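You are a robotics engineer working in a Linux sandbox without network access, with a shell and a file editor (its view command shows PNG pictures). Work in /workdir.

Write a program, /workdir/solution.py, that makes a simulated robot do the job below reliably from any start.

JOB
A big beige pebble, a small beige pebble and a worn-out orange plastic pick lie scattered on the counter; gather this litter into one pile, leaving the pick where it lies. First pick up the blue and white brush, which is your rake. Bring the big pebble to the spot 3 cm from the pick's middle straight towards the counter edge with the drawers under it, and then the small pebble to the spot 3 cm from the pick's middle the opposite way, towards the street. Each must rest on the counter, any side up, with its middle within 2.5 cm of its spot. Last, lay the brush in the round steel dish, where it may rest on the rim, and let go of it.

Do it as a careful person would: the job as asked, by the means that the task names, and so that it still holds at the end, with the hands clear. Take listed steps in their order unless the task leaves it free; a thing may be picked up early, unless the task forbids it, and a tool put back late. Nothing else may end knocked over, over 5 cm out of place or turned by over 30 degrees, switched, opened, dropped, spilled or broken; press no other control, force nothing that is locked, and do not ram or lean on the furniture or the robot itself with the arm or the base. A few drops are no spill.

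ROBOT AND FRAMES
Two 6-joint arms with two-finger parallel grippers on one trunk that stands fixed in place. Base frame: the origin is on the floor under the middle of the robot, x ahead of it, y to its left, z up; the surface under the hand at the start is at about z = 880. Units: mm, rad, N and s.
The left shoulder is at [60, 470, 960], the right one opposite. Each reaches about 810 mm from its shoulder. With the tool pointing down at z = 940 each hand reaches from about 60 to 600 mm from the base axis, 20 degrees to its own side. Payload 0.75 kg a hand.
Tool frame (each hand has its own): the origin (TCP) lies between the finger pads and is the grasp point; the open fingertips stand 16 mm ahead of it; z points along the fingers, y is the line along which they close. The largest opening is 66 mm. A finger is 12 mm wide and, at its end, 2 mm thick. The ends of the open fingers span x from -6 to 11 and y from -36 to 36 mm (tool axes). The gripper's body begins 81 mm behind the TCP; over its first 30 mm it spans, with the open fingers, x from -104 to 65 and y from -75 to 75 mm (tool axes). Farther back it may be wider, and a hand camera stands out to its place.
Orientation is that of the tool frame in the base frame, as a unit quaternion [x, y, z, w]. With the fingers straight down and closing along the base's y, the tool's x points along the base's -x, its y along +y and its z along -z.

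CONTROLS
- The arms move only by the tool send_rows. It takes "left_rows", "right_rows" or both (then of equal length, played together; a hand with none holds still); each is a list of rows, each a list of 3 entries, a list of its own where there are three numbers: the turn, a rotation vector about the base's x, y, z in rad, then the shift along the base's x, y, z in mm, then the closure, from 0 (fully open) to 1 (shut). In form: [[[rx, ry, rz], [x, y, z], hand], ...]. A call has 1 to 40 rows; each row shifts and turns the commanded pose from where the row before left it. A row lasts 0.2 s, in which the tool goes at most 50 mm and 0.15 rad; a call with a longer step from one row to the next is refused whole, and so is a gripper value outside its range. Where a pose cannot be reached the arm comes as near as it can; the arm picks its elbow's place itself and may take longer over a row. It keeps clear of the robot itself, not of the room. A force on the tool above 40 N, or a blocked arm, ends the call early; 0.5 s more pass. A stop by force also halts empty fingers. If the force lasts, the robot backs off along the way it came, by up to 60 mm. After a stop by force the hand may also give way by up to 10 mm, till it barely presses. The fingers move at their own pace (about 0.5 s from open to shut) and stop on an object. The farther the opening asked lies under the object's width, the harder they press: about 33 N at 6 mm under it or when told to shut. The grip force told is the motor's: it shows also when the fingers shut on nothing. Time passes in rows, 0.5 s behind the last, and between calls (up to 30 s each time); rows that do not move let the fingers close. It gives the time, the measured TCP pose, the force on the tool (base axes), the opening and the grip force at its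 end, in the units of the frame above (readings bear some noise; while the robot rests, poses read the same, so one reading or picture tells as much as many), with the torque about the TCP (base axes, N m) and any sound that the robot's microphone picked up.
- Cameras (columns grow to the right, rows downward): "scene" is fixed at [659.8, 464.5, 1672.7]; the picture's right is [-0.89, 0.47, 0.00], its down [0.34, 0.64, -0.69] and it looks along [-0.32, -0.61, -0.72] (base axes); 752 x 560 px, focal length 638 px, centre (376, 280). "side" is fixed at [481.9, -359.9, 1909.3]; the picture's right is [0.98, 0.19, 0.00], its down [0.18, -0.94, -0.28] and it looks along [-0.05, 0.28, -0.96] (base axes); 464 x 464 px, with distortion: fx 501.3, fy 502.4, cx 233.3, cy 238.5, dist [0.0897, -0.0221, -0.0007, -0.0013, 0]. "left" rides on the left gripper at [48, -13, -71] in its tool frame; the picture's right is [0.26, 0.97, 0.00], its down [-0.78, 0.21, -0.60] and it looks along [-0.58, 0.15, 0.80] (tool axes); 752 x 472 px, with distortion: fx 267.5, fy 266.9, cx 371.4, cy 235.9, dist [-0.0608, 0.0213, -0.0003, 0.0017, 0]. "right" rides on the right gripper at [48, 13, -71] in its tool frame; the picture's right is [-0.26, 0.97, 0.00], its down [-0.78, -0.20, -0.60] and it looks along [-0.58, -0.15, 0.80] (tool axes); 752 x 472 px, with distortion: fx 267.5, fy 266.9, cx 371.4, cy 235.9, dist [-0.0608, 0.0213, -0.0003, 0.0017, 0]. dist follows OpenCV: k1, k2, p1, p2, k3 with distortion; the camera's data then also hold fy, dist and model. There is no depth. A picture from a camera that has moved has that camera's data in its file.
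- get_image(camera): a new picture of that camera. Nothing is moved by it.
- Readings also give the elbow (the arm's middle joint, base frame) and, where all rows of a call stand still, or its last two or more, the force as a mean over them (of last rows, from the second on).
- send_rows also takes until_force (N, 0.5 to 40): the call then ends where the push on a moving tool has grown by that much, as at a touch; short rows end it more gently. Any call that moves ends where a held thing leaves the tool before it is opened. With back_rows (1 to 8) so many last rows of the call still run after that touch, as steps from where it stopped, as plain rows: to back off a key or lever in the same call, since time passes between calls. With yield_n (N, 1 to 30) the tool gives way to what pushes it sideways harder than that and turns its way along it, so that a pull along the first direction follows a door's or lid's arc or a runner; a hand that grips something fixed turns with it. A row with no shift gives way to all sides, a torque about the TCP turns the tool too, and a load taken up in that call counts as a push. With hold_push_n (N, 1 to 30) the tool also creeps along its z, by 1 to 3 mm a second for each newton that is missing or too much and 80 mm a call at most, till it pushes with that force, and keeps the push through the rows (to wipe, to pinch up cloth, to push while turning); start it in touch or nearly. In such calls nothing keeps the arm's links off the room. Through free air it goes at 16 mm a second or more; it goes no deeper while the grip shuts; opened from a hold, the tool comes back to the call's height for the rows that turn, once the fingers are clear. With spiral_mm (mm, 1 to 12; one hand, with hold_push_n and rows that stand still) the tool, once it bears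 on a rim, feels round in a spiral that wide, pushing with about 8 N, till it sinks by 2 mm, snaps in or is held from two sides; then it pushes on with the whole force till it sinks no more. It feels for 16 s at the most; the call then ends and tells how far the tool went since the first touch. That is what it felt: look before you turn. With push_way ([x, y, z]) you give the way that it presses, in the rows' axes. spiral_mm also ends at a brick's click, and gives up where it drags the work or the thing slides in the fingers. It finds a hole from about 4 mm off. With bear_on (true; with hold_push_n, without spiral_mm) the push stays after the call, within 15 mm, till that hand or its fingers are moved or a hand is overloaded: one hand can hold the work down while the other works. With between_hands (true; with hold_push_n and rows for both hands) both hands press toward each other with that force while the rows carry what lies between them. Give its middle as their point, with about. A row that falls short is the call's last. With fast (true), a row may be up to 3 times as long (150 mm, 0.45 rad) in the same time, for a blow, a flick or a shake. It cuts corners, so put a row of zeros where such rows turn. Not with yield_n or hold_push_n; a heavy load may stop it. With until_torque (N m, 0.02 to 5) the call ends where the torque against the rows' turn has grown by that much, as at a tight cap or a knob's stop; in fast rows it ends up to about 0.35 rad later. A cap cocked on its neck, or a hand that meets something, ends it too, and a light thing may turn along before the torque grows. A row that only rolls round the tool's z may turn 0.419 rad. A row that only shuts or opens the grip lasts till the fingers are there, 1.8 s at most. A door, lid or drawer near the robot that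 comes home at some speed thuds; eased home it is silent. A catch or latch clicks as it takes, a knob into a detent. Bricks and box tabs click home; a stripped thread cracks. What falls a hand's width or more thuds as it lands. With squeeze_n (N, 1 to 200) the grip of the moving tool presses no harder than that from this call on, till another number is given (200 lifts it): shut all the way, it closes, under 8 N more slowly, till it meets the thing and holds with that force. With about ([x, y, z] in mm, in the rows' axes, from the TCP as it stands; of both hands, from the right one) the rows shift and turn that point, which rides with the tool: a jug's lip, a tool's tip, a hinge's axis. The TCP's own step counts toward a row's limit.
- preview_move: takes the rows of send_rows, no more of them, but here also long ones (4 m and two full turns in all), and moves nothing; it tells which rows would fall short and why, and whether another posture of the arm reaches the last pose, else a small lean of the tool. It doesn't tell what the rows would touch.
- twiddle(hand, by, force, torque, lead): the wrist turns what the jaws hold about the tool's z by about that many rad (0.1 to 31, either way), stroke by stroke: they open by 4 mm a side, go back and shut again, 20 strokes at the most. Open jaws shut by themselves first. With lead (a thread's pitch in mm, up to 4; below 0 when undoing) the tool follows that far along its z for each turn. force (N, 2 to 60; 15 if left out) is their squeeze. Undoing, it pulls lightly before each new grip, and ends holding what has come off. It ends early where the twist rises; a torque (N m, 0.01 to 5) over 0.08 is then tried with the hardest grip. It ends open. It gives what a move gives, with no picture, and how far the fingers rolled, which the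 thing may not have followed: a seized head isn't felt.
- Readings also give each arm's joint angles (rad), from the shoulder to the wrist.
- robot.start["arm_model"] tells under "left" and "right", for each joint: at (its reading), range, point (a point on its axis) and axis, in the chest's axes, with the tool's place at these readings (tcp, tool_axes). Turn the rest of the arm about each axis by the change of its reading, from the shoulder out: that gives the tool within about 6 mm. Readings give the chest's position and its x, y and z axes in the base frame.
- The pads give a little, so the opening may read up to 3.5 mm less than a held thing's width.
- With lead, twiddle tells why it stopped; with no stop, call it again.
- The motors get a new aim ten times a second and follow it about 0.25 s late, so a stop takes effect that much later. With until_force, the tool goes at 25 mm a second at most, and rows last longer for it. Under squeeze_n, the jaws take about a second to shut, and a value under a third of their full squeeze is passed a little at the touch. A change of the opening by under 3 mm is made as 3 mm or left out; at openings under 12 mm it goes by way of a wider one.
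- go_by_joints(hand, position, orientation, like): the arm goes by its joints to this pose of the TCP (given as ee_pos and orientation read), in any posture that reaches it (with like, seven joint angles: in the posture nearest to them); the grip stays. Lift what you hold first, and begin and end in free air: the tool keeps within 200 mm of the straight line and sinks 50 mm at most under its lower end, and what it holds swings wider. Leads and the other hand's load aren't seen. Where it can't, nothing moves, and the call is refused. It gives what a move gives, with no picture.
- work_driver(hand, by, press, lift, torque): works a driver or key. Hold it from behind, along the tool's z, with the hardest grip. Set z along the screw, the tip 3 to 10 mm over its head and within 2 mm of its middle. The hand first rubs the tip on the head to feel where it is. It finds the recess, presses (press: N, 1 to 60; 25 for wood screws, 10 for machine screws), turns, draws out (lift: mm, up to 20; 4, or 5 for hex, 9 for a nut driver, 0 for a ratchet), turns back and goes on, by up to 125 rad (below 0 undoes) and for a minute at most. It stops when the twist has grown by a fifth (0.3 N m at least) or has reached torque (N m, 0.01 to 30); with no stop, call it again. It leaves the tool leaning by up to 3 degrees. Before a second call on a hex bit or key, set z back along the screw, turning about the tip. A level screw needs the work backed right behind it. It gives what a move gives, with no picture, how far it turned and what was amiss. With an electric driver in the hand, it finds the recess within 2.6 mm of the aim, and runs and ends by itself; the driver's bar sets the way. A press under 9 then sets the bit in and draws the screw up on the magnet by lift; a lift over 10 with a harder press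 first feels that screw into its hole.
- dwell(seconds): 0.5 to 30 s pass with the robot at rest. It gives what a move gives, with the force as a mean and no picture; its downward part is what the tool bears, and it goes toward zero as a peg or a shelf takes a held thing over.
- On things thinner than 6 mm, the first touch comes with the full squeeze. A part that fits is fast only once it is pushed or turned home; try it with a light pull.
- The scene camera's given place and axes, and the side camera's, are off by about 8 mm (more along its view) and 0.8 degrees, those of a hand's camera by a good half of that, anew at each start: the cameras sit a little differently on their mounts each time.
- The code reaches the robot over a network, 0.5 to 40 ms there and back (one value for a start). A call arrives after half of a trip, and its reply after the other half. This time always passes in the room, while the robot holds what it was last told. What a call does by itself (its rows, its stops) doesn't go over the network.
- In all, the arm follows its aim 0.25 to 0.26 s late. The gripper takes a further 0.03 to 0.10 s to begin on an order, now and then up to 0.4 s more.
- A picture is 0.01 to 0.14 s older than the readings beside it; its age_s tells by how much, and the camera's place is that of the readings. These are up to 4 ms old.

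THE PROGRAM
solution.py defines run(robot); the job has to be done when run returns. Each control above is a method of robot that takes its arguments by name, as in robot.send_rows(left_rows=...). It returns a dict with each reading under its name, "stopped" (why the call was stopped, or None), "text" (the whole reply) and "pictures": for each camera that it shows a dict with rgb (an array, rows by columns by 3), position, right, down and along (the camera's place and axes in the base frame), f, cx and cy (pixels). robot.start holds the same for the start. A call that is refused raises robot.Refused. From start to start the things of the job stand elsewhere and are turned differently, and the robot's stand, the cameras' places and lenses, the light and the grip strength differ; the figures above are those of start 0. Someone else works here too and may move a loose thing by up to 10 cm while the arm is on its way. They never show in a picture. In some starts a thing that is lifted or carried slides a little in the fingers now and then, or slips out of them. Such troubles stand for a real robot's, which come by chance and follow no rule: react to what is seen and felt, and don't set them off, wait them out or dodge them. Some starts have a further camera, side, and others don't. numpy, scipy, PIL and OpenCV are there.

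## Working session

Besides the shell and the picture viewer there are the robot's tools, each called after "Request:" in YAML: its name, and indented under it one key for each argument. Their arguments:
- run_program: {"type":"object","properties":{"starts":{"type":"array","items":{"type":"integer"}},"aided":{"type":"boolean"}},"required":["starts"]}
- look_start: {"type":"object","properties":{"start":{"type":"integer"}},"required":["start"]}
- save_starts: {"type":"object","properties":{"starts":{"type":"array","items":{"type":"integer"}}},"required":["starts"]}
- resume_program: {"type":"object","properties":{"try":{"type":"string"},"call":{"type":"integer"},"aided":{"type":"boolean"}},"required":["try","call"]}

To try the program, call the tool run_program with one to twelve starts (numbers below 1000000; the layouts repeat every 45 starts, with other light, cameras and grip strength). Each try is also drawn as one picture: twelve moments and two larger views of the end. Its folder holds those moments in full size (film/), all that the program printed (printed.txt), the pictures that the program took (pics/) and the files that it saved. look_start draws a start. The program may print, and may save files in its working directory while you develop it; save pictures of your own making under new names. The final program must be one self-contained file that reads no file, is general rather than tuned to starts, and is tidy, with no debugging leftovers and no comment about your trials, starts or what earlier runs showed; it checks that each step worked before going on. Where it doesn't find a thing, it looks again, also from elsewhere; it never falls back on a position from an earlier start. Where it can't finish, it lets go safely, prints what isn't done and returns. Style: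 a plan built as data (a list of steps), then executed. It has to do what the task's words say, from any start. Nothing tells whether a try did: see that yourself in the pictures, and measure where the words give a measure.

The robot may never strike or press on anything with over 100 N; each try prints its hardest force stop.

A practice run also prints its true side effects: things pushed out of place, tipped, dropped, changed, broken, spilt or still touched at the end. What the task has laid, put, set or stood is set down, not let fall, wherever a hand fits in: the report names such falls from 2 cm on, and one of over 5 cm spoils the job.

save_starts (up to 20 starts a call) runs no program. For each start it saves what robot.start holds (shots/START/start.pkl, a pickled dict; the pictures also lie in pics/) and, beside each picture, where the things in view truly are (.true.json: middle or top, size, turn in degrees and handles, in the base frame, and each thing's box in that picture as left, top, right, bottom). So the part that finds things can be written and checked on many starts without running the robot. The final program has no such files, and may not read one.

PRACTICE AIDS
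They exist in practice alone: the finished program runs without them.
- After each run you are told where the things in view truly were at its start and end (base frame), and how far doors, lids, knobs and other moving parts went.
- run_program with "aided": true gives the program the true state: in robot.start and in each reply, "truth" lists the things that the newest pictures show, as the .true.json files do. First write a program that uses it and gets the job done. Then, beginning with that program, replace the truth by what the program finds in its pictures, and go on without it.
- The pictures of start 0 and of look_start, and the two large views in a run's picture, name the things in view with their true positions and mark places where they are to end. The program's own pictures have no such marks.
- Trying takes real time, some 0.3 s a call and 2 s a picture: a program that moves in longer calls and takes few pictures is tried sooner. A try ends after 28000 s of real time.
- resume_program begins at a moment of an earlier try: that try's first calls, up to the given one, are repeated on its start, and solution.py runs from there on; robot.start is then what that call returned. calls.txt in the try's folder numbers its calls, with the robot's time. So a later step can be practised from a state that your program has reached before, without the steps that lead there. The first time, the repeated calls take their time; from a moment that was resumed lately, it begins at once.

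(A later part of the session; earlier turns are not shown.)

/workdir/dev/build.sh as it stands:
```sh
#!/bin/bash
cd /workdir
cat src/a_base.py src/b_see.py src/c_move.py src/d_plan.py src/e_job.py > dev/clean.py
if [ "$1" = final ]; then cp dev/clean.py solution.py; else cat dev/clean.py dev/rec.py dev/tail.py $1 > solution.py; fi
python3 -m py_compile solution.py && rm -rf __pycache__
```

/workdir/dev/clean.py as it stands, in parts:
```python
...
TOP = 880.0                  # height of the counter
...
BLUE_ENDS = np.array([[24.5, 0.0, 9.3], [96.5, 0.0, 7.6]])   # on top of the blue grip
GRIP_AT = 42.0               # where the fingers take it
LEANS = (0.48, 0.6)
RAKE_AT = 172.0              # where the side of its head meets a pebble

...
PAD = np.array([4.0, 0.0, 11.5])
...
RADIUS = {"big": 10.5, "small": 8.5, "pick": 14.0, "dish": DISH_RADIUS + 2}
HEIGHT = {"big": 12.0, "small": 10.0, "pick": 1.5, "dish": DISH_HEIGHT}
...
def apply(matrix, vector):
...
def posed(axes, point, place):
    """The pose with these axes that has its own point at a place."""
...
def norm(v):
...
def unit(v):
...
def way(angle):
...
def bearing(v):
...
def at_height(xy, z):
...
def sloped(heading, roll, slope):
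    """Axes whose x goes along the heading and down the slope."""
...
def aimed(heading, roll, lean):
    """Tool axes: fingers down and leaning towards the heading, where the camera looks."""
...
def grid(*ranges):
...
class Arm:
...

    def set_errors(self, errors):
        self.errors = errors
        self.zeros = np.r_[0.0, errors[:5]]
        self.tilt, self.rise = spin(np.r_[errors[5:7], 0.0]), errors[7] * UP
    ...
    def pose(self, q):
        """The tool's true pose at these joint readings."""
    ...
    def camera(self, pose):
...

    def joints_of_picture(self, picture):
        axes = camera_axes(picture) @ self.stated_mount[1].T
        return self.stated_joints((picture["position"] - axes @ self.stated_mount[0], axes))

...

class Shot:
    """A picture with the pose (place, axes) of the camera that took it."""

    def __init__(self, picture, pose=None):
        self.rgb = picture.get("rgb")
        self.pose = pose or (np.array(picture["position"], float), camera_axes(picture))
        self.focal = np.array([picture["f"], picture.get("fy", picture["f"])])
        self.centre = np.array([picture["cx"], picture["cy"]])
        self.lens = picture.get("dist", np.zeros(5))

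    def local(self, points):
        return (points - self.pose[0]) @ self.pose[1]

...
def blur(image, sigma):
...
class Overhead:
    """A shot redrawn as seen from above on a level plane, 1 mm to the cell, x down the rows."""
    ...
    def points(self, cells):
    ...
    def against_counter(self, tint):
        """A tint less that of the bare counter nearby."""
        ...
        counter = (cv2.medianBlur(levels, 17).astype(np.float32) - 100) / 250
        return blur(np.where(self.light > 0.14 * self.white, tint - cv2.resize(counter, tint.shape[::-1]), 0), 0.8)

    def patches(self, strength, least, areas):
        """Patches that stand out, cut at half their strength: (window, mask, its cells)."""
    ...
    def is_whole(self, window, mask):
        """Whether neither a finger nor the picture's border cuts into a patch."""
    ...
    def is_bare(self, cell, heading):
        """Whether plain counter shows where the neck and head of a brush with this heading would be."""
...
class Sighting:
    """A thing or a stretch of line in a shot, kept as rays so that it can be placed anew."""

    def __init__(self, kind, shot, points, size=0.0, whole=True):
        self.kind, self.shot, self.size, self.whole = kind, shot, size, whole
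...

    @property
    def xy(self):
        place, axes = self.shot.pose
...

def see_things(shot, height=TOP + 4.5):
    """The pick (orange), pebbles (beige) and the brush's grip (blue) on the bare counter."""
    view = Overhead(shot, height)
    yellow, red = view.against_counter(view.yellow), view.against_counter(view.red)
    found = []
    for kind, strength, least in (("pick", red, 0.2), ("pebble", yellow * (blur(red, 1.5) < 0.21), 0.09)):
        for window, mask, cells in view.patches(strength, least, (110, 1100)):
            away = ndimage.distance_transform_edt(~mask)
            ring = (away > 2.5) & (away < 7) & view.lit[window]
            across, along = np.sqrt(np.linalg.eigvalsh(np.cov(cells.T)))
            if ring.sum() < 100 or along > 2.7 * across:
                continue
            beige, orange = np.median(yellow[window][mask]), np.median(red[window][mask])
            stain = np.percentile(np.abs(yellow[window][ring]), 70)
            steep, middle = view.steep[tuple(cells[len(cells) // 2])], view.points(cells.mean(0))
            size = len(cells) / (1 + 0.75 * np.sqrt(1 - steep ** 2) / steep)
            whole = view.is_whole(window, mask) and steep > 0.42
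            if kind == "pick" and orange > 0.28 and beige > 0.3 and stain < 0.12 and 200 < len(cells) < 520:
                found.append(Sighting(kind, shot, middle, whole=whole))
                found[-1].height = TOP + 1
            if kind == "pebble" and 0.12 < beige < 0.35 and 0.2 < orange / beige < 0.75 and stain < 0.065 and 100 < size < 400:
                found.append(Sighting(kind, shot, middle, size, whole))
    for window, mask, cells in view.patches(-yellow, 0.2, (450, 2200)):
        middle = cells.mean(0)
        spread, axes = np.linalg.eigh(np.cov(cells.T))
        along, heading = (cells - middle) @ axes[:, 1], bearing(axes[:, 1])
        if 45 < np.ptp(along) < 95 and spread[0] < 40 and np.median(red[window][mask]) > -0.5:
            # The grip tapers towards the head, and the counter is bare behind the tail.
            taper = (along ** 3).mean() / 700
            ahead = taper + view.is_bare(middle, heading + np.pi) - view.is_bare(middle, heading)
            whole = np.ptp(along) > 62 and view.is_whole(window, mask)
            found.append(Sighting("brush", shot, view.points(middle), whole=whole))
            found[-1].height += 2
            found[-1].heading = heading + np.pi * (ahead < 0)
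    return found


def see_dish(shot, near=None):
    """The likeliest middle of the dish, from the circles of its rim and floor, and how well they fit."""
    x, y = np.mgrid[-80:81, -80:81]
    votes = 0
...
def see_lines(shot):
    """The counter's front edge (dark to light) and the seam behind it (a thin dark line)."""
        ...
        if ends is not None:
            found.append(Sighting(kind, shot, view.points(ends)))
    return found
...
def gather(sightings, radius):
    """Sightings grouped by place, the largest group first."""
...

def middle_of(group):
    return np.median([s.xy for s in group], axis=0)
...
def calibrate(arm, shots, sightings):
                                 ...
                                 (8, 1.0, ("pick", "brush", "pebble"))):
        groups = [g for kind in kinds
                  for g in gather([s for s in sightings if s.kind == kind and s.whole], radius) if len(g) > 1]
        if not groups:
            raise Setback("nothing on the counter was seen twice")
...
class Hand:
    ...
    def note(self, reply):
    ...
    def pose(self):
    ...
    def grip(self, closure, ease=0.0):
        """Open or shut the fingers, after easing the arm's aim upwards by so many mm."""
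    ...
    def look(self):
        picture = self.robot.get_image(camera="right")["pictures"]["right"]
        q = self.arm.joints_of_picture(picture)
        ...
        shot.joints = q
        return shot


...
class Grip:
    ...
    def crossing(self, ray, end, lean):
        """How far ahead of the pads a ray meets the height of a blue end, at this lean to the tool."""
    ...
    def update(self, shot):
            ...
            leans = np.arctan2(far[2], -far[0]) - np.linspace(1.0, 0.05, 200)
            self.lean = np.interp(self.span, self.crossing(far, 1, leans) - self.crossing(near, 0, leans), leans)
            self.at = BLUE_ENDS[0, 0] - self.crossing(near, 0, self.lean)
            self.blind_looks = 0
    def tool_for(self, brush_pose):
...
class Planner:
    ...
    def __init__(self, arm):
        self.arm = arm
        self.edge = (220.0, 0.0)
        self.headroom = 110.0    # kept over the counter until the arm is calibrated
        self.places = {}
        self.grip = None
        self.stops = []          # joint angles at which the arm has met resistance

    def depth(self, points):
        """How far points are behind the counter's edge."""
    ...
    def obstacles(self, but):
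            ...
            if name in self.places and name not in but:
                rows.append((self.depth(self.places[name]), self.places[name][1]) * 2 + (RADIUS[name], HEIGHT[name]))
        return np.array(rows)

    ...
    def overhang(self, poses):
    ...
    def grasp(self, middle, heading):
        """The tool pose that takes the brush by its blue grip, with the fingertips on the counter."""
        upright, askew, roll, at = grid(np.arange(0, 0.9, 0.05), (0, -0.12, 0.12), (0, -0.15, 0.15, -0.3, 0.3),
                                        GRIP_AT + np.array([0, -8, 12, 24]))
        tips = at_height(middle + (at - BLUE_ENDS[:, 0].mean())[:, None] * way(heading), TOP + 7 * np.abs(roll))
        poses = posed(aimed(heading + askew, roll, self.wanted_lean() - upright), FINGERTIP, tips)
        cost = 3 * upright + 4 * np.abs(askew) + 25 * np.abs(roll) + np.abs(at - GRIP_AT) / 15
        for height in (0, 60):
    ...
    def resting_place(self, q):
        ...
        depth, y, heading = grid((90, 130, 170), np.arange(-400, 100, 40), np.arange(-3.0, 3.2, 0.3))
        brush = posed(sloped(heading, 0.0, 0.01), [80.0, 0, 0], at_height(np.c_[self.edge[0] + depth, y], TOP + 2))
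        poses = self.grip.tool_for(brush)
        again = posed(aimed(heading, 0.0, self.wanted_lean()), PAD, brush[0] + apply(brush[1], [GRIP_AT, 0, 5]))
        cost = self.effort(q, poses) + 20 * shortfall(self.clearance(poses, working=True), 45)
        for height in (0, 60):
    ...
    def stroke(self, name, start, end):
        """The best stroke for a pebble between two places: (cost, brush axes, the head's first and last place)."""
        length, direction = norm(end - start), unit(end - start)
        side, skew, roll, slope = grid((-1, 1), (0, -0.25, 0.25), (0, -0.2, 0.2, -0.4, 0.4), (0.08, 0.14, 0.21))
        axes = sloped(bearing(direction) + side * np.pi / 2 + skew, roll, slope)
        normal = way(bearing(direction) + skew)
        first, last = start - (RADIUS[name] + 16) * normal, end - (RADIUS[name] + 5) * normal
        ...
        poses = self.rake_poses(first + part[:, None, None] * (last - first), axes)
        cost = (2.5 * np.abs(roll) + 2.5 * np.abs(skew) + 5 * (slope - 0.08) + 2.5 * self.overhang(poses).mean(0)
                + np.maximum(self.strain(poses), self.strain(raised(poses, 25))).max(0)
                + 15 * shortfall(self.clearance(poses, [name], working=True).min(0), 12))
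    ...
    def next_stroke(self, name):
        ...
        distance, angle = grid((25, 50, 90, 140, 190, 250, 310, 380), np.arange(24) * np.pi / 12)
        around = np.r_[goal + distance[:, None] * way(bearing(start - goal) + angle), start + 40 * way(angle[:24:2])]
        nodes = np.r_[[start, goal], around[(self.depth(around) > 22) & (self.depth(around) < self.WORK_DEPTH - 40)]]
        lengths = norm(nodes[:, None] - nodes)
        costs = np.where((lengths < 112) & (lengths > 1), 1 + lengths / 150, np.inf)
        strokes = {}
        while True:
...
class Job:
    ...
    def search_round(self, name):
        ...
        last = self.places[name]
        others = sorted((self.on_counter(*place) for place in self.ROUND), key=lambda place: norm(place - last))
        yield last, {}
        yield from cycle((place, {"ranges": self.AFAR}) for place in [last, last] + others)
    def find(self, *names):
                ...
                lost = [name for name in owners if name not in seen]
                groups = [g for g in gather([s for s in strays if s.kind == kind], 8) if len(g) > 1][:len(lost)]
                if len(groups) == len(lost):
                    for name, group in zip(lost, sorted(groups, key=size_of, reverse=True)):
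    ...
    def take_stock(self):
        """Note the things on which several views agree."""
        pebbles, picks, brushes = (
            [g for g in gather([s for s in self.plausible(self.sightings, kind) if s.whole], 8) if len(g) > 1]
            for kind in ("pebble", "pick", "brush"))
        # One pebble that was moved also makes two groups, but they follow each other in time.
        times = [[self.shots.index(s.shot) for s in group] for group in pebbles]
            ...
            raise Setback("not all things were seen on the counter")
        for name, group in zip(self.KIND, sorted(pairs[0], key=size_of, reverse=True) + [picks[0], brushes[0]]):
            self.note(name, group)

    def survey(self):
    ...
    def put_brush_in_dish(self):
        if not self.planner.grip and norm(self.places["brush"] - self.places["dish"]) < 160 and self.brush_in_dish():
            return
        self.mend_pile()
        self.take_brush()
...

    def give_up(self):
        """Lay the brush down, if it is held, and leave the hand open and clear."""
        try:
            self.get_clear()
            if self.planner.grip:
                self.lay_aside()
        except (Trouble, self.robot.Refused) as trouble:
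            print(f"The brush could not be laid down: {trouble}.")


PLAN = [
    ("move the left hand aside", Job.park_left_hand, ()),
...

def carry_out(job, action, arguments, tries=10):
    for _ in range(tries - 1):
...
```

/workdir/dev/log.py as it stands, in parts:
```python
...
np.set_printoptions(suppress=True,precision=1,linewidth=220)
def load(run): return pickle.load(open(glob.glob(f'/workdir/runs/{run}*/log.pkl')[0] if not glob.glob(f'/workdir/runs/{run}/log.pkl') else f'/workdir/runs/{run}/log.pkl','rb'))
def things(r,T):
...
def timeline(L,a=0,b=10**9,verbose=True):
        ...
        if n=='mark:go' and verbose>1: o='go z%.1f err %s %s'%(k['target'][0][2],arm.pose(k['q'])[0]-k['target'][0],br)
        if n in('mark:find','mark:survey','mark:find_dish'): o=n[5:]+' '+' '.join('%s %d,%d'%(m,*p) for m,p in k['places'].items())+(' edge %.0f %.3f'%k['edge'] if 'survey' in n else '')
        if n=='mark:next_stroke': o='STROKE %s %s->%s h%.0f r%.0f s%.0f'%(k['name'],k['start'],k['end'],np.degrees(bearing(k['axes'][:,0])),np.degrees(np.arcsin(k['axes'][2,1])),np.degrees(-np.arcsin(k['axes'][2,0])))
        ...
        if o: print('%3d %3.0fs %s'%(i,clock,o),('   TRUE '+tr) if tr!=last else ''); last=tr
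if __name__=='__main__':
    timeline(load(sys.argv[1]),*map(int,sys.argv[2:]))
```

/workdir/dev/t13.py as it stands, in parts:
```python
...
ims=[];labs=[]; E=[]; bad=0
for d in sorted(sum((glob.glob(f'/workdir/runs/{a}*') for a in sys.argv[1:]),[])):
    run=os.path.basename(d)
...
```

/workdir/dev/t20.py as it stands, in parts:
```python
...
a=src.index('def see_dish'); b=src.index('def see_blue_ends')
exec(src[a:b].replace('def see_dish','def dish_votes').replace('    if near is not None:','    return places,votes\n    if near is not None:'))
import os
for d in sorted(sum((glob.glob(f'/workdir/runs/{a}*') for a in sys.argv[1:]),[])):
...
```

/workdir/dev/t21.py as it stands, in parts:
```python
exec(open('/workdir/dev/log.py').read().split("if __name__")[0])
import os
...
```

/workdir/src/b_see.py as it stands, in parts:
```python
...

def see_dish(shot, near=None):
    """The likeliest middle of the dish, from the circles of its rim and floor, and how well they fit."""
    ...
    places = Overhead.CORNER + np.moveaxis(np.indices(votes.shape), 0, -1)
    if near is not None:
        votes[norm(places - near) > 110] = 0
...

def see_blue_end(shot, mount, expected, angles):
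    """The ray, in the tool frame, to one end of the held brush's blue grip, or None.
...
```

View /workdir/runs/015_start0/film.png

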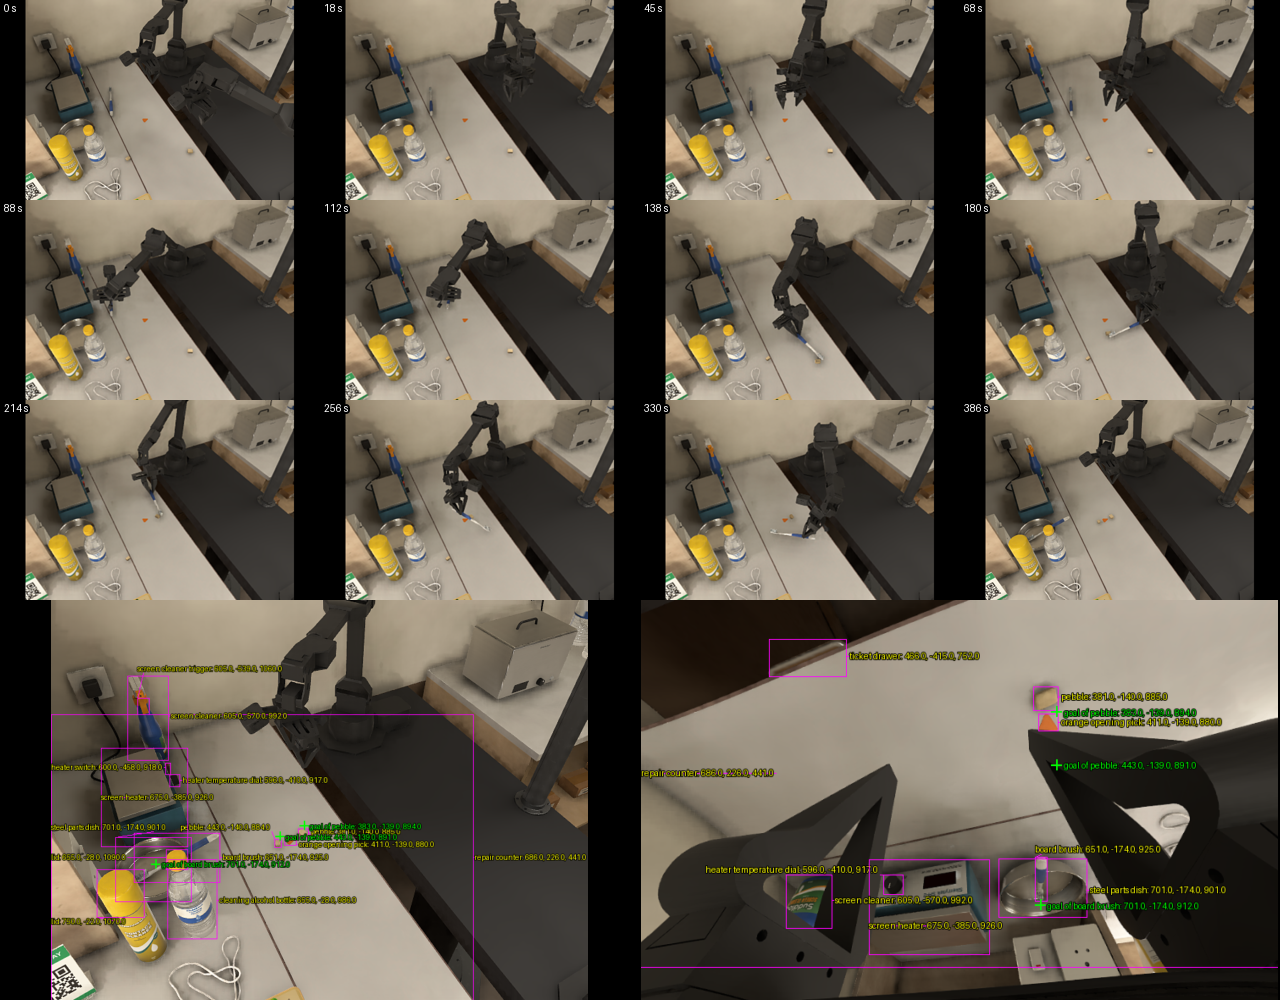

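```bash
cd /workdir && python3 dev/log.py 015_start0 330 999 2 | tail -42; echo; python3 dev/log.py 015_start30 200 999 2 | tail -32
```

```text
393 338s rows 3 close 1.00 w 13.7 F [-7.2, -17.8, -1.2] None 
394 338s go z916.0 err [-1.8  2.1  1.4] br 393,-69,904 y-41 t32 foot6 
395 339s rows 3 close 1.00 w 13.7 F [-0.1, -0.3, -9.8] None 
396 339s go z938.0 err [ 0.1 -1.1 -0.2] br 396,-71,925 y-41 t32 foot27 
398 341s rows 8 close 1.00 w 13.7 F [0.0, 0.8, -7.8] None 
400 341s look z1001 w13.7 grip 32.8 37.7 br 419,-184,978 y-33 t17 foot64 
401 346s rows 21 close 1.00 w 13.7 F [12.0, 13.9, 2.7] None 
403 346s look z1011 w13.7 grip 32.7 37.7 br 431,-105,972 y89 t38 foot27 
404 346s find big 387,-144 small 450,-146 pick 420,-144 brush 435,-294 dish 711,-181 
405 349s rows 11 close 1.00 w 13.7 F [15.2, 15.6, 4.7] None 
407 349s look z1014 w13.7 grip 32.8 37.7 br 379,-79,977 y146 t38 foot32 
408 349s find big 386,-146 small 448,-146 pick 419,-145 brush 435,-294 dish 711,-181 
409 351s rows 10 close 1.00 w 13.7 F [-20.5, -10.6, -6.8] None 
411 351s look z1003 w13.7 grip 32.7 37.7 br 530,-155,972 y93 t27 foot42 
412 351s find_dish big 386,-146 small 448,-146 pick 419,-145 brush 435,-294 dish 714,-182 
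413 356s rows 20 close 1.00 w 13.7 F [-24.8, -15.3, -7.7] None 
415 356s look z1003 w13.7 grip 32.8 37.7 br 651,-179,984 y0 t12 foot80 
416 358s rows 3 close 1.00 w 13.7 F [-27.0, -16.5, -11.2] None 
417 360s rows 11 close 1.00 w 13.7 F [15.1, 14.4, 2.0] None 
419 360s look z1013 w13.7 grip 32.8 37.9 br 378,-204,975 y-40 t38 foot30 
420 360s find big 385,-145 small 444,-145 pick 418,-144 brush 435,-294 dish 714,-182 
421 366s rows 23 close 1.00 w 13.7 F [-18.8, -8.9, -6.1] None 
423 366s look z1005 w13.7 grip 32.8 37.9 br 531,-156,973 y93 t27 foot44 
424 366s find_dish big 385,-145 small 444,-145 pick 418,-144 brush 435,-294 dish 714,-179 
425 370s rows 20 close 1.00 w 13.7 F [-25.2, -15.3, -6.6] None 
427 370s look z1003 w13.7 grip 32.8 37.9 br 649,-175,984 y0 t11 foot80 
428 372s rows 5 close 1.00 w 13.7 F [24.4, 15.8, 3.8] None 
429 372s go z962.1 err [ 0.5 -0.7  0.9] br 651,-175,945 y0 t12 foot41 
430 373s rows 3 close 1.00 w 13.7 F [26.7, 16.2, 3.5] None 
431 373s go z953.1 err [ 0.6  0.6 -0.2] br 652,-173,935 y0 t11 foot32 
432 374s rows 3 close 1.00 w 13.7 F [25.7, 15.3, 2.9] None 
433 374s go z948.1 err [-0.3  0.5 -0. ] br 651,-173,930 y0 t11 foot27 
434 376s rows 3 close 1.00 w 18.7 F [-1.4, -1.1, -7.5] None 
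435 377s rows 3 close 0.72 w 32.8 F [-2.7, -1.9, -6.6] None 
436 379s rows 7 close 0.50 w 32.8 F [-27.2, -16.4, -9.3] None 
437 379s laid br 651,-174,925 y0 t21 foot11 
438 381s rows 7 close 0.50 w 32.8 F [22.3, 13.3, 6.5] None 
440 381s look z1050 w32.8  br 651,-174,925 y0 t21 foot11 
441 383s rows 7 close 0.50 w 32.8 F [2.6, 0.3, 4.5] None 
443 383s look z958 w32.8  br 651,-174,925 y0 t21 foot11 
444 383s find big 386,-144 small 448,-143 pick 419,-143 brush 630,-178 dish 714,-179 
445 386s rows 10 close 0.00 w 65.5 F [12.7, 10.1, 3.2] None 

241 237s rows 11 close 1.00 w 13.7 F [-15.0, -10.9, -6.0] None 
243 237s look z1035 w13.7 grip 32.5 37.3 br 555,-260,1020 y-28 t7 foot124 
244 237s find_dish big 393,-101 small 460,-100 pick 426,-101 brush 323,-379 dish 668,-227 
245 240s rows 10 close 1.00 w 13.7 F [-21.6, -9.7, -6.9] None 
247 240s look z1004 w13.7 grip 32.6 37.4 br 624,-224,978 y10 t18 foot62 
248 242s rows 3 close 1.00 w 13.7 F [-23.1, -9.7, -8.1] None 
249 247s rows 24 close 1.00 w 13.7 F [2.9, 2.1, 6.0] None 
251 247s look z983 w13.7 grip 32.5 37.5 br 351,-9,950 y80 t33 foot19 
252 247s find big 393,-101 small 459,-101 pick 426,-102 brush 323,-379 dish 668,-227 
253 250s rows 9 close 1.00 w 13.7 F [8.9, 7.7, 6.1] None 
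255 250s look z1010 w13.7 grip 32.6 37.4 br 482,-168,968 y91 t39 foot22 
256 250s find_dish big 393,-101 small 459,-101 pick 426,-102 brush 323,-379 dish 669,-226 
257 254s rows 20 close 1.00 w 13.7 F [-22.7, -9.4, -7.4] None 
259 254s look z1014 w13.7 grip 32.6 37.3 br 624,-226,988 y9 t17 foot72 
260 256s rows 6 close 1.00 w 13.7 F [5.6, 4.4, 6.4] None 
261 256s go z964.2 err [ 1.2 -0.3 -3.3] br 625,-223,935 y10 t18 foot18 
262 258s rows 3 close 1.00 w 13.7 F [24.2, 12.3, 3.7] None 
263 258s go z955.2 err [0.8 1.1 3.7] br 625,-221,932 y10 t18 foot16 
264 259s rows 4 close 1.00 w 13.7 F [23.6, 12.1, 3.3] None 
265 259s go z950.2 err [-0.4  0.3  0.5] br 624,-222,926 y10 t16 foot12 
266 260s rows 3 close 1.00 w 18.9 F [22.6, 11.8, 0.4] None 
267 262s rows 3 close 0.72 w 32.6 F [3.8, 1.1, -6.2] None 
268 264s rows 7 close 0.50 w 32.6 F [-23.3, -12.0, -9.0] None 
269 264s laid br 624,-221,924 y10 t14 foot13 
270 266s rows 7 close 0.50 w 32.6 F [10.4, 4.9, 7.1] None 
272 266s look z1079 w32.6  br 624,-221,924 y10 t14 foot13 
273 268s rows 9 close 0.50 w 32.6 F [1.3, 1.1, 4.5] None 
275 268s look z993 w32.6  br 624,-221,924 y10 t14 foot13 
276 274s rows 27 close 0.50 w 32.6 F [-13.9, -17.6, -5.1] None 
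278 274s look z981 w32.6  br 624,-221,924 y10 t14 foot13 
279 274s find big 392,-102 small 460,-101 pick 426,-103 brush 591,-238 dish 669,-226 
280 279s rows 20 close 0.00 w 65.9 F [12.2, 10.3, 7.3] None 
```

```bash
cd /workdir && cat > dev/t31.py <<'E'
exec(open('/workdir/dev/log.py').read().split("if __name__")[0])
import os,inspect
src=open('/workdir/src/b_see.py').read()
body=src[src.index('def see_dish'):src.index('def see_blue_end')].replace('def see_dish','def dish_votes').replace('    if near is not None:','    return places,votes\n    if near is not None:')
exec(body)
ims=[]
for d in sorted(sum((glob.glob(f'/workdir/runs/{a}*') for a in sys.argv[1:]),[])):
    run=os.path.basename(d)
    if not os.path.exists(d+'/log.pkl'): continue
    L=load(run); S=shots(L)
    fd=[i for i,(n,k,r) in enumerate(L) if n=='mark:find_dish' and k['grip']]
    for i in fd:
        nxt=[s for s in S if s[0]>i]
        if not nxt: continue
        j,shot,st=nxt[0]; dish=L[i][1]['places']['dish']
        places,votes=dish_votes(shot); dist=norm(places-dish)
        v=np.where(dist<110,votes,0); a=places.reshape(-1,2)[v.argmax()]
        print(run,j,'argmax off',(a-dish).round(0),'fit %.2f'%v.max(),'near fit %.2f'%votes[dist<12].max(),'far fit %.2f'%votes[(dist>20)&(dist<110)].max(), 'ALARM' if norm(a-dish)>12 else '')
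        if norm(a-dish)>12: ims.append(shot.rgb)
if ims: cv2.imwrite('/workdir/view/a.png',np.vstack([np.hstack([cv2.resize(x,None,fx=.7,fy=.7) for x in (ims+ims[:1]*4)[k:k+2]]) for k in (0,2)])[...,::-1])
E
python3 dev/t31.py 012 013 014 015
```

```text
012_start12 273 argmax off [-2. -2.] fit 0.52 near fit 0.52 far fit 0.32 
012_start29 246 argmax off [ 0. -3.] fit 0.40 near fit 0.40 far fit 0.26 
012_start33 313 argmax off [-2.  0.] fit 0.35 near fit 0.35 far fit 0.26 
012_start35 344 argmax off [-2.  2.] fit 0.49 near fit 0.49 far fit 0.32 
012_start42 407 argmax off [-2.  0.] fit 0.24 near fit 0.24 far fit 0.24 
012_start44 480 argmax off [-1.  2.] fit 0.39 near fit 0.39 far fit 0.27 
012_start49 458 argmax off [-3. -1.] fit 0.40 near fit 0.40 far fit 0.23 
012_start51 271 argmax off [-2.  1.] fit 0.26 near fit 0.26 far fit 0.23 
012_start55 276 argmax off [-2.  2.] fit 0.39 near fit 0.39 far fit 0.21 
012_start61 276 argmax off [-6. -1.] fit 0.46 near fit 0.46 far fit 0.34 
012_start64 267 argmax off [-1. -1.] fit 0.57 near fit 0.57 far fit 0.37 
012_start7 479 argmax off [-1.  1.] fit 0.42 near fit 0.42 far fit 0.24 
013_start36 375 argmax off [1. 1.] fit 0.37 near fit 0.37 far fit 0.30 
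013_start38 243 argmax off [1. 1.] fit 0.26 near fit 0.26 far fit 0.25 
014_start15 382 argmax off [-35.  70.] fit 0.28 near fit 0.18 far fit 0.28 ALARM
014_start15 397 argmax off [-38.  72.] fit 0.31 near fit 0.18 far fit 0.31 ALARM
015_start0 414 argmax off [-44. -66.] fit 0.33 near fit 0.28 far fit 0.33 ALARM
015_start0 426 argmax off [-50. -71.] fit 0.32 near fit 0.30 far fit 0.32 ALARM
015_start14 244 argmax off [-5.  2.] fit 0.33 near fit 0.33 far fit 0.24 
015_start18 255 argmax off [-5.  1.] fit 0.42 near fit 0.42 far fit 0.28 
015_start21 355 argmax off [-1.  2.] fit 0.41 near fit 0.41 far fit 0.26 
015_start22 345 argmax off [1. 1.] fit 0.33 near fit 0.33 far fit 0.26 
015_start24 249 argmax off [-2.  2.] fit 0.33 near fit 0.33 far fit 0.26 
015_start25 276 argmax off [0. 2.] fit 0.28 near fit 0.28 far fit 0.27 
015_start27 306 argmax off [-10. -87.] fit 0.27 near fit 0.20 far fit 0.27 ALARM
015_start27 318 argmax off [-5. -1.] fit 0.34 near fit 0.34 far fit 0.26 
015_start30 246 argmax off [38. 95.] fit 0.30 near fit 0.23 far fit 0.30 ALARM
015_start30 258 argmax off [-2.  2.] fit 0.25 near fit 0.25 far fit 0.25 
015_start31 230 argmax off [-1.  0.] fit 0.31 near fit 0.31 far fit 0.22 
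015_start32 233 argmax off [-5.  0.] fit 0.46 near fit 0.46 far fit 0.31 
015_start34 230 argmax off [0. 0.] fit 0.30 near fit 0.30 far fit 0.26 
```

```bash
cd /workdir && cp -r src src_v2 && cat dev/ed.py && awk 'length>110{print FILENAME":"FNR": "length}' src/*.py | head -60; python3 -m pyflakes dev/clean.py 2>&1 | head; python3 - <<'E'
import re,ast
s=open('/workdir/dev/clean.py').read(); t=ast.parse(s)
names=set()
for n in ast.walk(t):
    if isinstance(n,(ast.FunctionDef,ast.ClassDef)): names.add(n.name)
    if isinstance(n,ast.Name) and isinstance(n.ctx,ast.Store): names.add(n.id)
    if isinstance(n,ast.Attribute) and isinstance(n.ctx,ast.Store): names.add(n.attr)
    if isinstance(n,ast.arg): names.add(n.arg)
    if isinstance(n,ast.alias): names.add(n.asname or n.name)
print([n for n in names if len(re.findall(r'\b%s\b'%re.escape(n),s))<2])
E
grep -n "Shot(\|Sighting(" dev/*.py | grep -v "^dev/clean" | head -20; python3 -c "import numpy,scipy,cv2;print(numpy.__version__,scipy.__version__,cv2.__version__)"
```

```text
def sub(f,a,b):
    f={'A':'src/a_base.py','B':'src/b_see.py','C':'src/c_move.py','D':'src/d_plan.py','E':'src/e_job.py'}.get(f,f)
    s=open(f).read(); assert s.count(a)==1,(f,a,s.count(a)); open(f,'w').write(s.replace(a,b))
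def between(f,a,b,new):
    f={'A':'src/a_base.py','B':'src/b_see.py','C':'src/c_move.py','D':'src/d_plan.py','E':'src/e_job.py'}.get(f,f)
    s=open(f).read(); i=s.index(a); j=s.index(b,i); open(f,'w').write(s[:i]+new+s[j:])
src/b_see.py:87: 115
src/b_see.py:152: 127
src/d_plan.py:51: 113
src/d_plan.py:103: 117
src/d_plan.py:211: 111
src/d_plan.py:213: 112
src/d_plan.py:224: 115
src/d_plan.py:226: 112
src/d_plan.py:254: 115
src/d_plan.py:256: 112
src/d_plan.py:262: 113
src/d_plan.py:276: 117
src/d_plan.py:277: 117
src/e_job.py:75: 112
src/e_job.py:106: 112
src/e_job.py:177: 112
src/e_job.py:250: 117
python3.13: No module named pyflakes
[]
dev/log.py:19:            q=arm.joints_of_picture(p); s=Shot(p,arm.camera(arm.pose(q))); s.joints=q; s.mount=arm.mount; out.append((i,s,st))
dev/t10.py:12:            p=r['pictures']['right']; s=Shot(p,arm.camera(arm.pose(arm.joints_of_picture(p))))
dev/t12.py:9:        shot=Shot(p)
dev/t18.py:5:exec(src[a:b].replace('found.append(Sighting(kind, shot, middle, size, whole))','found.append(Sighting(kind, shot, middle, size, whole)); found[-1].c=(beige,orange,stain)'))
dev/t25.py:13:            q=arm.joints_of_picture(p); s=Shot(p,arm.camera(arm.pose(q))); s.joints=q
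dev/t7.py:15:            p=r['pictures']['right']; s=Shot(p); s.joints=arm.joints_of_picture(p); shots.append(s); S+=see_things(s)+see_lines(s)
dev/t8.py:11:            p=r['pictures']['right']; s=Shot(p); s.joints=arm.joints_of_picture(p); shots.append(s); S+=see_things(s)+see_lines(s)
2.3.5 1.16.1 4.12.0
```

```bash
cd /workdir && python3 - <<'E'
exec(open('dev/ed.py').read())
sub('A','LEANS = (0.48, 0.6)\n','LEANS = (0.48, 0.6)          # of the fingers towards its head, for a near and for a far dish\n')
sub('A','''    def set_errors(self, errors):
''','''    def set_errors(self, errors):
        """Take over errors in the order of ERROR_SIZE."""
''')
sub('A','''    def joints_of_picture(self, picture):
''','''    def joints_of_picture(self, picture):
        """The joint readings that go with a picture of the hand's camera."""
''')
between('B','class Shot:','    def local(self','''class Shot:
    """A picture of the hand's camera, with the joint readings and the camera's pose that go with it."""

    def __init__(self, picture, arm):
        self.rgb = picture["rgb"]
        self.focal = np.array([picture["f"], picture.get("fy", picture["f"])])
        self.centre = np.array([picture["cx"], picture["cy"]])
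        self.lens = picture.get("dist", np.zeros(5))
        self.joints = arm.joints_of_picture(picture)
        self.pose = arm.camera(arm.pose(self.joints))

''')
between('C','''        picture = self.robot.get_image(camera="right")''','        return shot\n','')
sub('C','        return shot\n','        return Shot(self.robot.get_image(camera="right")["pictures"]["right"], self.arm)\n')
between('B','''    def __init__(self, kind, shot, points, size=0.0, whole=True):''','''    @property
    def xy''','''    def __init__(self, kind, shot, points, height, whole=True, size=0.0, heading=0.0):
        self.kind, self.shot, self.rays, self.height = kind, shot, unit(shot.local(points)), height
        self.whole, self.size, self.heading = whole, size, heading

''')
between('B','def see_things(shot','def see_dish','''def see_things(shot, height=TOP + 4.5):
    """The pick, the pebbles and the brush, where they lie on the bare counter."""
    view = Overhead(shot, height)
    yellow, red = view.against_counter(view.yellow), view.against_counter(view.red)
    return [*see_litter(view, yellow, red), *see_brush(view, yellow, red)]


def see_litter(view, yellow, red):
    """The pick is an orange patch and a pebble a beige one, each with plain counter around it."""
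    for kind, strength, least in (("pick", red, 0.2), ("pebble", yellow * (blur(red, 1.5) < 0.21), 0.09)):
        for window, mask, cells in view.patches(strength, least, (110, 1100)):
            away = ndimage.distance_transform_edt(~mask)
            ring = (away > 2.5) & (away < 7) & view.lit[window]
            across, along = np.sqrt(np.linalg.eigvalsh(np.cov(cells.T)))
            if ring.sum() < 100 or along > 2.7 * across:
                continue
            beige, orange = np.median(yellow[window][mask]), np.median(red[window][mask])
            stain = np.percentile(np.abs(yellow[window][ring]), 70)
            steep, middle = view.steep[tuple(cells[len(cells) // 2])], view.points(cells.mean(0))
            size = len(cells) / (1 + 0.75 * np.sqrt(1 - steep ** 2) / steep)
            whole = view.is_whole(window, mask) and steep > 0.42
            if kind == "pick":
                if orange > 0.28 and beige > 0.3 and stain < 0.12 and 200 < len(cells) < 520:
                    yield Sighting(kind, view.shot, middle, TOP + 1, whole)
            elif 0.12 < beige < 0.35 and 0.2 < orange / beige < 0.75 and stain < 0.065 and 100 < size < 400:
                yield Sighting(kind, view.shot, middle, view.height, whole, size)


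def see_brush(view, yellow, red):
    """The brush's grip is a long blue patch that tapers towards the head, with bare counter behind it."""
    for window, mask, cells in view.patches(-yellow, 0.2, (450, 2200)):
        middle = cells.mean(0)
        spread, axes = np.linalg.eigh(np.cov(cells.T))
        along, heading = (cells - middle) @ axes[:, 1], bearing(axes[:, 1])
        if 45 < np.ptp(along) < 95 and spread[0] < 40 and np.median(red[window][mask]) > -0.5:
            taper = (along ** 3).mean() / 700
            ahead = taper + view.is_bare(middle, heading + np.pi) - view.is_bare(middle, heading)
            whole = np.ptp(along) > 62 and view.is_whole(window, mask)
            yield Sighting("brush", view.shot, view.points(middle), view.height + 2, whole,
                           heading=heading + np.pi * (ahead < 0))


''')
sub('B','found.append(Sighting(kind, shot, view.points(ends)))','found.append(Sighting(kind, shot, view.points(ends), TOP))')
sub('B','''        return blur(np.where(self.light > 0.14 * self.white, tint - cv2.resize(counter, tint.shape[::-1]), 0), 0.8)
''','''        excess = tint - cv2.resize(counter, tint.shape[::-1])
        return blur(np.where(self.light > 0.14 * self.white, excess, 0), 0.8)
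''')
sub('D','''            self.lean = np.interp(self.span, self.crossing(far, 1, leans) - self.crossing(near, 0, leans), leans)
''','''            spans = self.crossing(far, 1, leans) - self.crossing(near, 0, leans)
            self.lean = np.interp(self.span, spans, leans)
''')
sub('D','''        self.edge = (220.0, 0.0)
''','''        self.edge = (220.0, 0.0)    # its x at y = 0 and its slope; a guess until it has been seen
''')
sub('D','''        self.headroom = 110.0    # kept''','''        self.headroom = 110.0       # kept''')
sub('D','''        self.stops = []          # joint''','''        self.stops = []             # joint''')
sub('D','''                rows.append((self.depth(self.places[name]), self.places[name][1]) * 2 + (RADIUS[name], HEIGHT[name]))
''','''                middle = self.depth(self.places[name]), self.places[name][1]
                rows.append((*middle, *middle, RADIUS[name], HEIGHT[name]))
''')
sub('D','''        upright, askew, roll, at = grid(np.arange(0, 0.9, 0.05), (0, -0.12, 0.12), (0, -0.15, 0.15, -0.3, 0.3),
                                        GRIP_AT + np.array([0, -8, 12, 24]))
        tips = at_height(middle + (at - BLUE_ENDS[:, 0].mean())[:, None] * way(heading), TOP + 7 * np.abs(roll))
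''','''        upright, askew, roll, at = grid(np.arange(0, 0.9, 0.05), (0, -0.12, 0.12),
                                        (0, -0.15, 0.15, -0.3, 0.3), GRIP_AT + np.array([0, -8, 12, 24]))
        places = middle + np.outer(at - BLUE_ENDS[:, 0].mean(), way(heading))
        tips = at_height(places, TOP + 7 * np.abs(roll))
''')
sub('D','''        brush = posed(sloped(heading, 0.0, 0.01), [80.0, 0, 0], at_height(np.c_[self.edge[0] + depth, y], TOP + 2))
        poses = self.grip.tool_for(brush)
        again = posed(aimed(heading, 0.0, self.wanted_lean()), PAD, brush[0] + apply(brush[1], [GRIP_AT, 0, 5]))
''','''        places = at_height(np.c_[self.edge[0] + depth, y], TOP + 2)
        brush = posed(sloped(heading, 0.0, 0.01), [80.0, 0, 0], places)
        poses = self.grip.tool_for(brush)
        pads = brush[0] + apply(brush[1], [GRIP_AT, 0, 5])
        again = posed(aimed(heading, 0.0, self.wanted_lean()), PAD, pads)
''')
sub('D','''        """The best stroke for a pebble between two places: (cost, brush axes, the head's first and last place)."""
''','''        """The best stroke between two places: its cost, the brush's axes, its head's first and last place."""
''')
sub('D','''        side, skew, roll, slope = grid((-1, 1), (0, -0.25, 0.25), (0, -0.2, 0.2, -0.4, 0.4), (0.08, 0.14, 0.21))
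''','''        side, skew, roll, slope = grid((-1, 1), (0, -0.25, 0.25), (0, -0.2, 0.2, -0.4, 0.4),
                                       (0.08, 0.14, 0.21))
''')
sub('D','''        cost = (2.5 * np.abs(roll) + 2.5 * np.abs(skew) + 5 * (slope - 0.08) + 2.5 * self.overhang(poses).mean(0)
''','''        cost = (2.5 * (np.abs(roll) + np.abs(skew) + self.overhang(poses).mean(0)) + 5 * (slope - 0.08)
''')
sub('D','''        around = np.r_[goal + distance[:, None] * way(bearing(start - goal) + angle), start + 40 * way(angle[:24:2])]
        nodes = np.r_[[start, goal], around[(self.depth(around) > 22) & (self.depth(around) < self.WORK_DEPTH - 40)]]
''','''        around = np.r_[goal + distance[:, None] * way(bearing(start - goal) + angle),
                       start + 40 * way(angle[:24:2])]
        depths = self.depth(around)
        nodes = np.r_[[start, goal], around[(depths > 22) & (depths < self.WORK_DEPTH - 40)]]
''')
sub('E','''        others = sorted((self.on_counter(*place) for place in self.ROUND), key=lambda place: norm(place - last))
''','''        others = sorted((self.on_counter(*place) for place in self.ROUND), key=lambda xy: norm(xy - last))
''')
sub('E','''                groups = [g for g in gather([s for s in strays if s.kind == kind], 8) if len(g) > 1][:len(lost)]
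''','''                groups = agreeing([s for s in strays if s.kind == kind], 8)[:len(lost)]
''')
sub('E','''        pebbles, picks, brushes = (
            [g for g in gather([s for s in self.plausible(self.sightings, kind) if s.whole], 8) if len(g) > 1]
            for kind in ("pebble", "pick", "brush"))
''','''        pebbles, picks, brushes = (agreeing(self.plausible(self.sightings, kind), 8)
                                   for kind in ("pebble", "pick", "brush"))
''')
sub('B','''        groups = [g for kind in kinds
                  for g in gather([s for s in sightings if s.kind == kind and s.whole], radius) if len(g) > 1]
''','''        groups = [g for kind in kinds for g in agreeing([s for s in sightings if s.kind == kind], radius)]
''')
sub('B','''def middle_of(group):''','''def agreeing(sightings, radius):
    """The groups in which two or more sightings of a whole thing agree on its place."""
    return [group for group in gather([s for s in sightings if s.whole], radius) if len(group) > 1]


def middle_of(group):''')
sub('E','''        for name, group in zip(self.KIND, sorted(pairs[0], key=size_of, reverse=True) + [picks[0], brushes[0]]):
            self.note(name, group)
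''','''        big, small = sorted(pairs[0], key=size_of, reverse=True)
        for name, group in (("big", big), ("small", small), ("pick", picks[0]), ("brush", brushes[0])):
            self.note(name, group)
''')
sub('E','''        if not self.planner.grip and norm(self.places["brush"] - self.places["dish"]) < 160 and self.brush_in_dish():
            return
''','''        """Lay the brush in the dish, unless an earlier try has left it there."""
        loose_by_dish = not self.planner.grip and norm(self.places["brush"] - self.places["dish"]) < 160
        if loose_by_dish and self.brush_in_dish():
            return
''')
between('E','    def give_up(self):','PLAN = [','''    def give_up(self):
        """Lay the brush down, if it is held, and leave the hand open and clear."""
        self.get_clear()
        if self.planner.grip:
            self.lay_aside()


''')
s=open('src/e_job.py').read()
s=s[:s.index('def carry_out')]+'''def carry_out(job, action, arguments=(), tries=10):
    """Do a step, and again after each setback. Returns None, or what has kept it from being done."""
    try:
        for _ in range(tries - 1):
            try:
                return action(job, *arguments)
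            except Setback as setback:
                print(f"Trying again: {setback}.")
                job.get_clear()
        return action(job, *arguments)
    except (Trouble, job.robot.Refused) as trouble:
        return trouble


def run(robot):
    job = Job(robot)
    for done, (_, action, arguments) in enumerate(PLAN):
        trouble = carry_out(job, action, arguments)
        if trouble:
            print(f"Stopped: {trouble}. Not done: " + "; ".join(step[0] for step in PLAN[done:]) + ".")
            if carry_out(job, Job.give_up, tries=3):
                print("The hand could not lay down what it holds and get clear.")
            return
    print("Both pebbles lie by the pick and the brush lies in the dish.")
'''
open('src/e_job.py','w').write(s)
sub('dev/log.py',"q=arm.joints_of_picture(p); s=Shot(p,arm.camera(arm.pose(q))); s.joints=q; s.mount","s=Shot(p,arm); s.mount")
sub('dev/t25.py',"q=arm.joints_of_picture(p); s=Shot(p,arm.camera(arm.pose(q))); s.joints=q","s=Shot(p,arm)")
E
cp dev/clean.py dev/clean_v2.py; dev/build.sh final; awk 'length>110{print FILENAME":"FNR": "length}' solution.py; sed -n '/^PLAN/,$p' solution.py; cat dev/rec.py
```

```text
PLAN = [
    ("move the left hand aside", Job.park_left_hand, ()),
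    ("find the litter and the brush", Job.survey, ()),
    ("find the dish", Job.find_dish, ()),
    ("pick up the brush", Job.take_brush, ()),
    ("rake the big pebble to its spot", Job.rake, ("big",)),
    ("rake the small pebble to its spot", Job.rake, ("small",)),
    ("lay the brush in the dish", Job.put_brush_in_dish, ()),
    ("see that the pile still holds", Job.check_pile, ()),
    ("draw the hand clear", Job.go_home, ()),
]


def carry_out(job, action, arguments=(), tries=10):
    """Do a step, and again after each setback. Returns None, or what has kept it from being done."""
    try:
        for _ in range(tries - 1):
            try:
                return action(job, *arguments)
            except Setback as setback:
                print(f"Trying again: {setback}.")
                job.get_clear()
        return action(job, *arguments)
    except (Trouble, job.robot.Refused) as trouble:
        return trouble


def run(robot):
    job = Job(robot)
    for done, (_, action, arguments) in enumerate(PLAN):
        trouble = carry_out(job, action, arguments)
        if trouble:
            print(f"Stopped: {trouble}. Not done: " + "; ".join(step[0] for step in PLAN[done:]) + ".")
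            if carry_out(job, Job.give_up, tries=3):
                print("The hand could not lay down what it holds and get clear.")
            return
    print("Both pebbles lie by the pick and the brush lies in the dish.")


class Rec:
    def __init__(s,robot): s._r=robot; s.start=robot.start; s.Refused=robot.Refused; s.LOG=[('start',{},robot.start)]
    def __getattr__(s,name):
        f=getattr(s._r,name)
        def g(**k):
            r=f(**k); c={a:b for a,b in r.items() if a not in('text','pictures')}
            c['pictures']={n:{a:b for a,b in p.items() if a!='rgb'} for n,p in r.get('pictures',{}).items()}
            for n,p in r.get('pictures',{}).items(): c['pictures'][n]['png']=cv2.imencode('.png',p['rgb'])[1]
            if r.get('stopped'): c['text']=r['text']
            s.LOG.append((name,k,c)); return r
        return g
    def mark(s,tag,**k): s.LOG.append(('mark:'+tag,k,{}))
    def save(s):
        import pickle; pickle.dump(s.LOG,open('log.pkl','wb'))
```

```bash
cd /workdir && python3 - <<'E'
s=open('src/e_job.py').read()
s=s[:s.index('def carry_out')]+'''def carry_out(job, action, arguments=(), tries=10):
    """Do a step, and again after each setback."""
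    for _ in range(tries - 1):
        try:
            return action(job, *arguments)
        except Setback as setback:
            print(f"Trying again: {setback}.")
            job.get_clear()
    return action(job, *arguments)


def wind_up(job, trouble, undone):
    """Tell what is left to do, and let go of the brush where it is safe."""
    print(f"Stopped: {trouble}. Not done: " + "; ".join(undone) + ".")
    try:
        carry_out(job, Job.give_up, tries=3)
    except (Trouble, job.robot.Refused) as further:
        print(f"The hand could not let go and get clear: {further}.")


def run(robot):
    job = Job(robot)
    for done, (_, action, arguments) in enumerate(PLAN):
        try:
            carry_out(job, action, arguments)
        except (Trouble, robot.Refused) as trouble:
            wind_up(job, trouble, [step[0] for step in PLAN[done:]])
            return
    print("Both pebbles lie by the pick and the brush lies in the dish.")
'''
open('src/e_job.py','w').write(s)
E
dev/build.sh final; cat > dev/t32.py <<'E'
exec(open('/workdir/dev/log.py').read().split("if __name__")[0])
old={}; exec(open('/workdir/dev/clean_v2.py').read(),old)
worst=0;n=0
for run in ('015_start22','015_start0'):
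    L=load(run)
    for i,s,st in shots(L):
        a=see_things(s)+see_lines(s); b=old['see_things'](s)+old['see_lines'](s)
        assert [(x.kind,x.whole) for x in a]==[(x.kind,x.whole) for x in b]
        for x,y in zip(a,b):
            worst=max(worst,np.abs(x.xy-y.xy).max(),abs(x.size-y.size),abs(x.heading-getattr(y,'heading',0))); n+=1
print(n,worst)
E
python3 dev/t32.py; timeout 500 python3 dev/t22.py 0 5 33 2>&1 | tail -5
```

```text
428 0
 0 lean 0.58 clr 14 | 5:10 | 4:7 | q2 0.73 | dish h0 s8 tip 44 clr 25 ROWS 437 OVER 4 | elbow -460 q2 0.63 viol 0 t13.1
 5 lean 0.58 clr 52 | 3:7 | 3:5 | q2 0.76 | dish h0 s8 tip 44 clr 20 ROWS 275 OVER 0 | elbow -480 q2 0.76 viol 0 t7.3
33 lean 0.45 clr 56 regrasp 0.60 | 2:2 | 4:9 | q2 0.81 | dish h0 s8 tip 44 clr 20 ROWS 278 OVER 15 | elbow -415 q2 0.81 viol 0 t5.9
```

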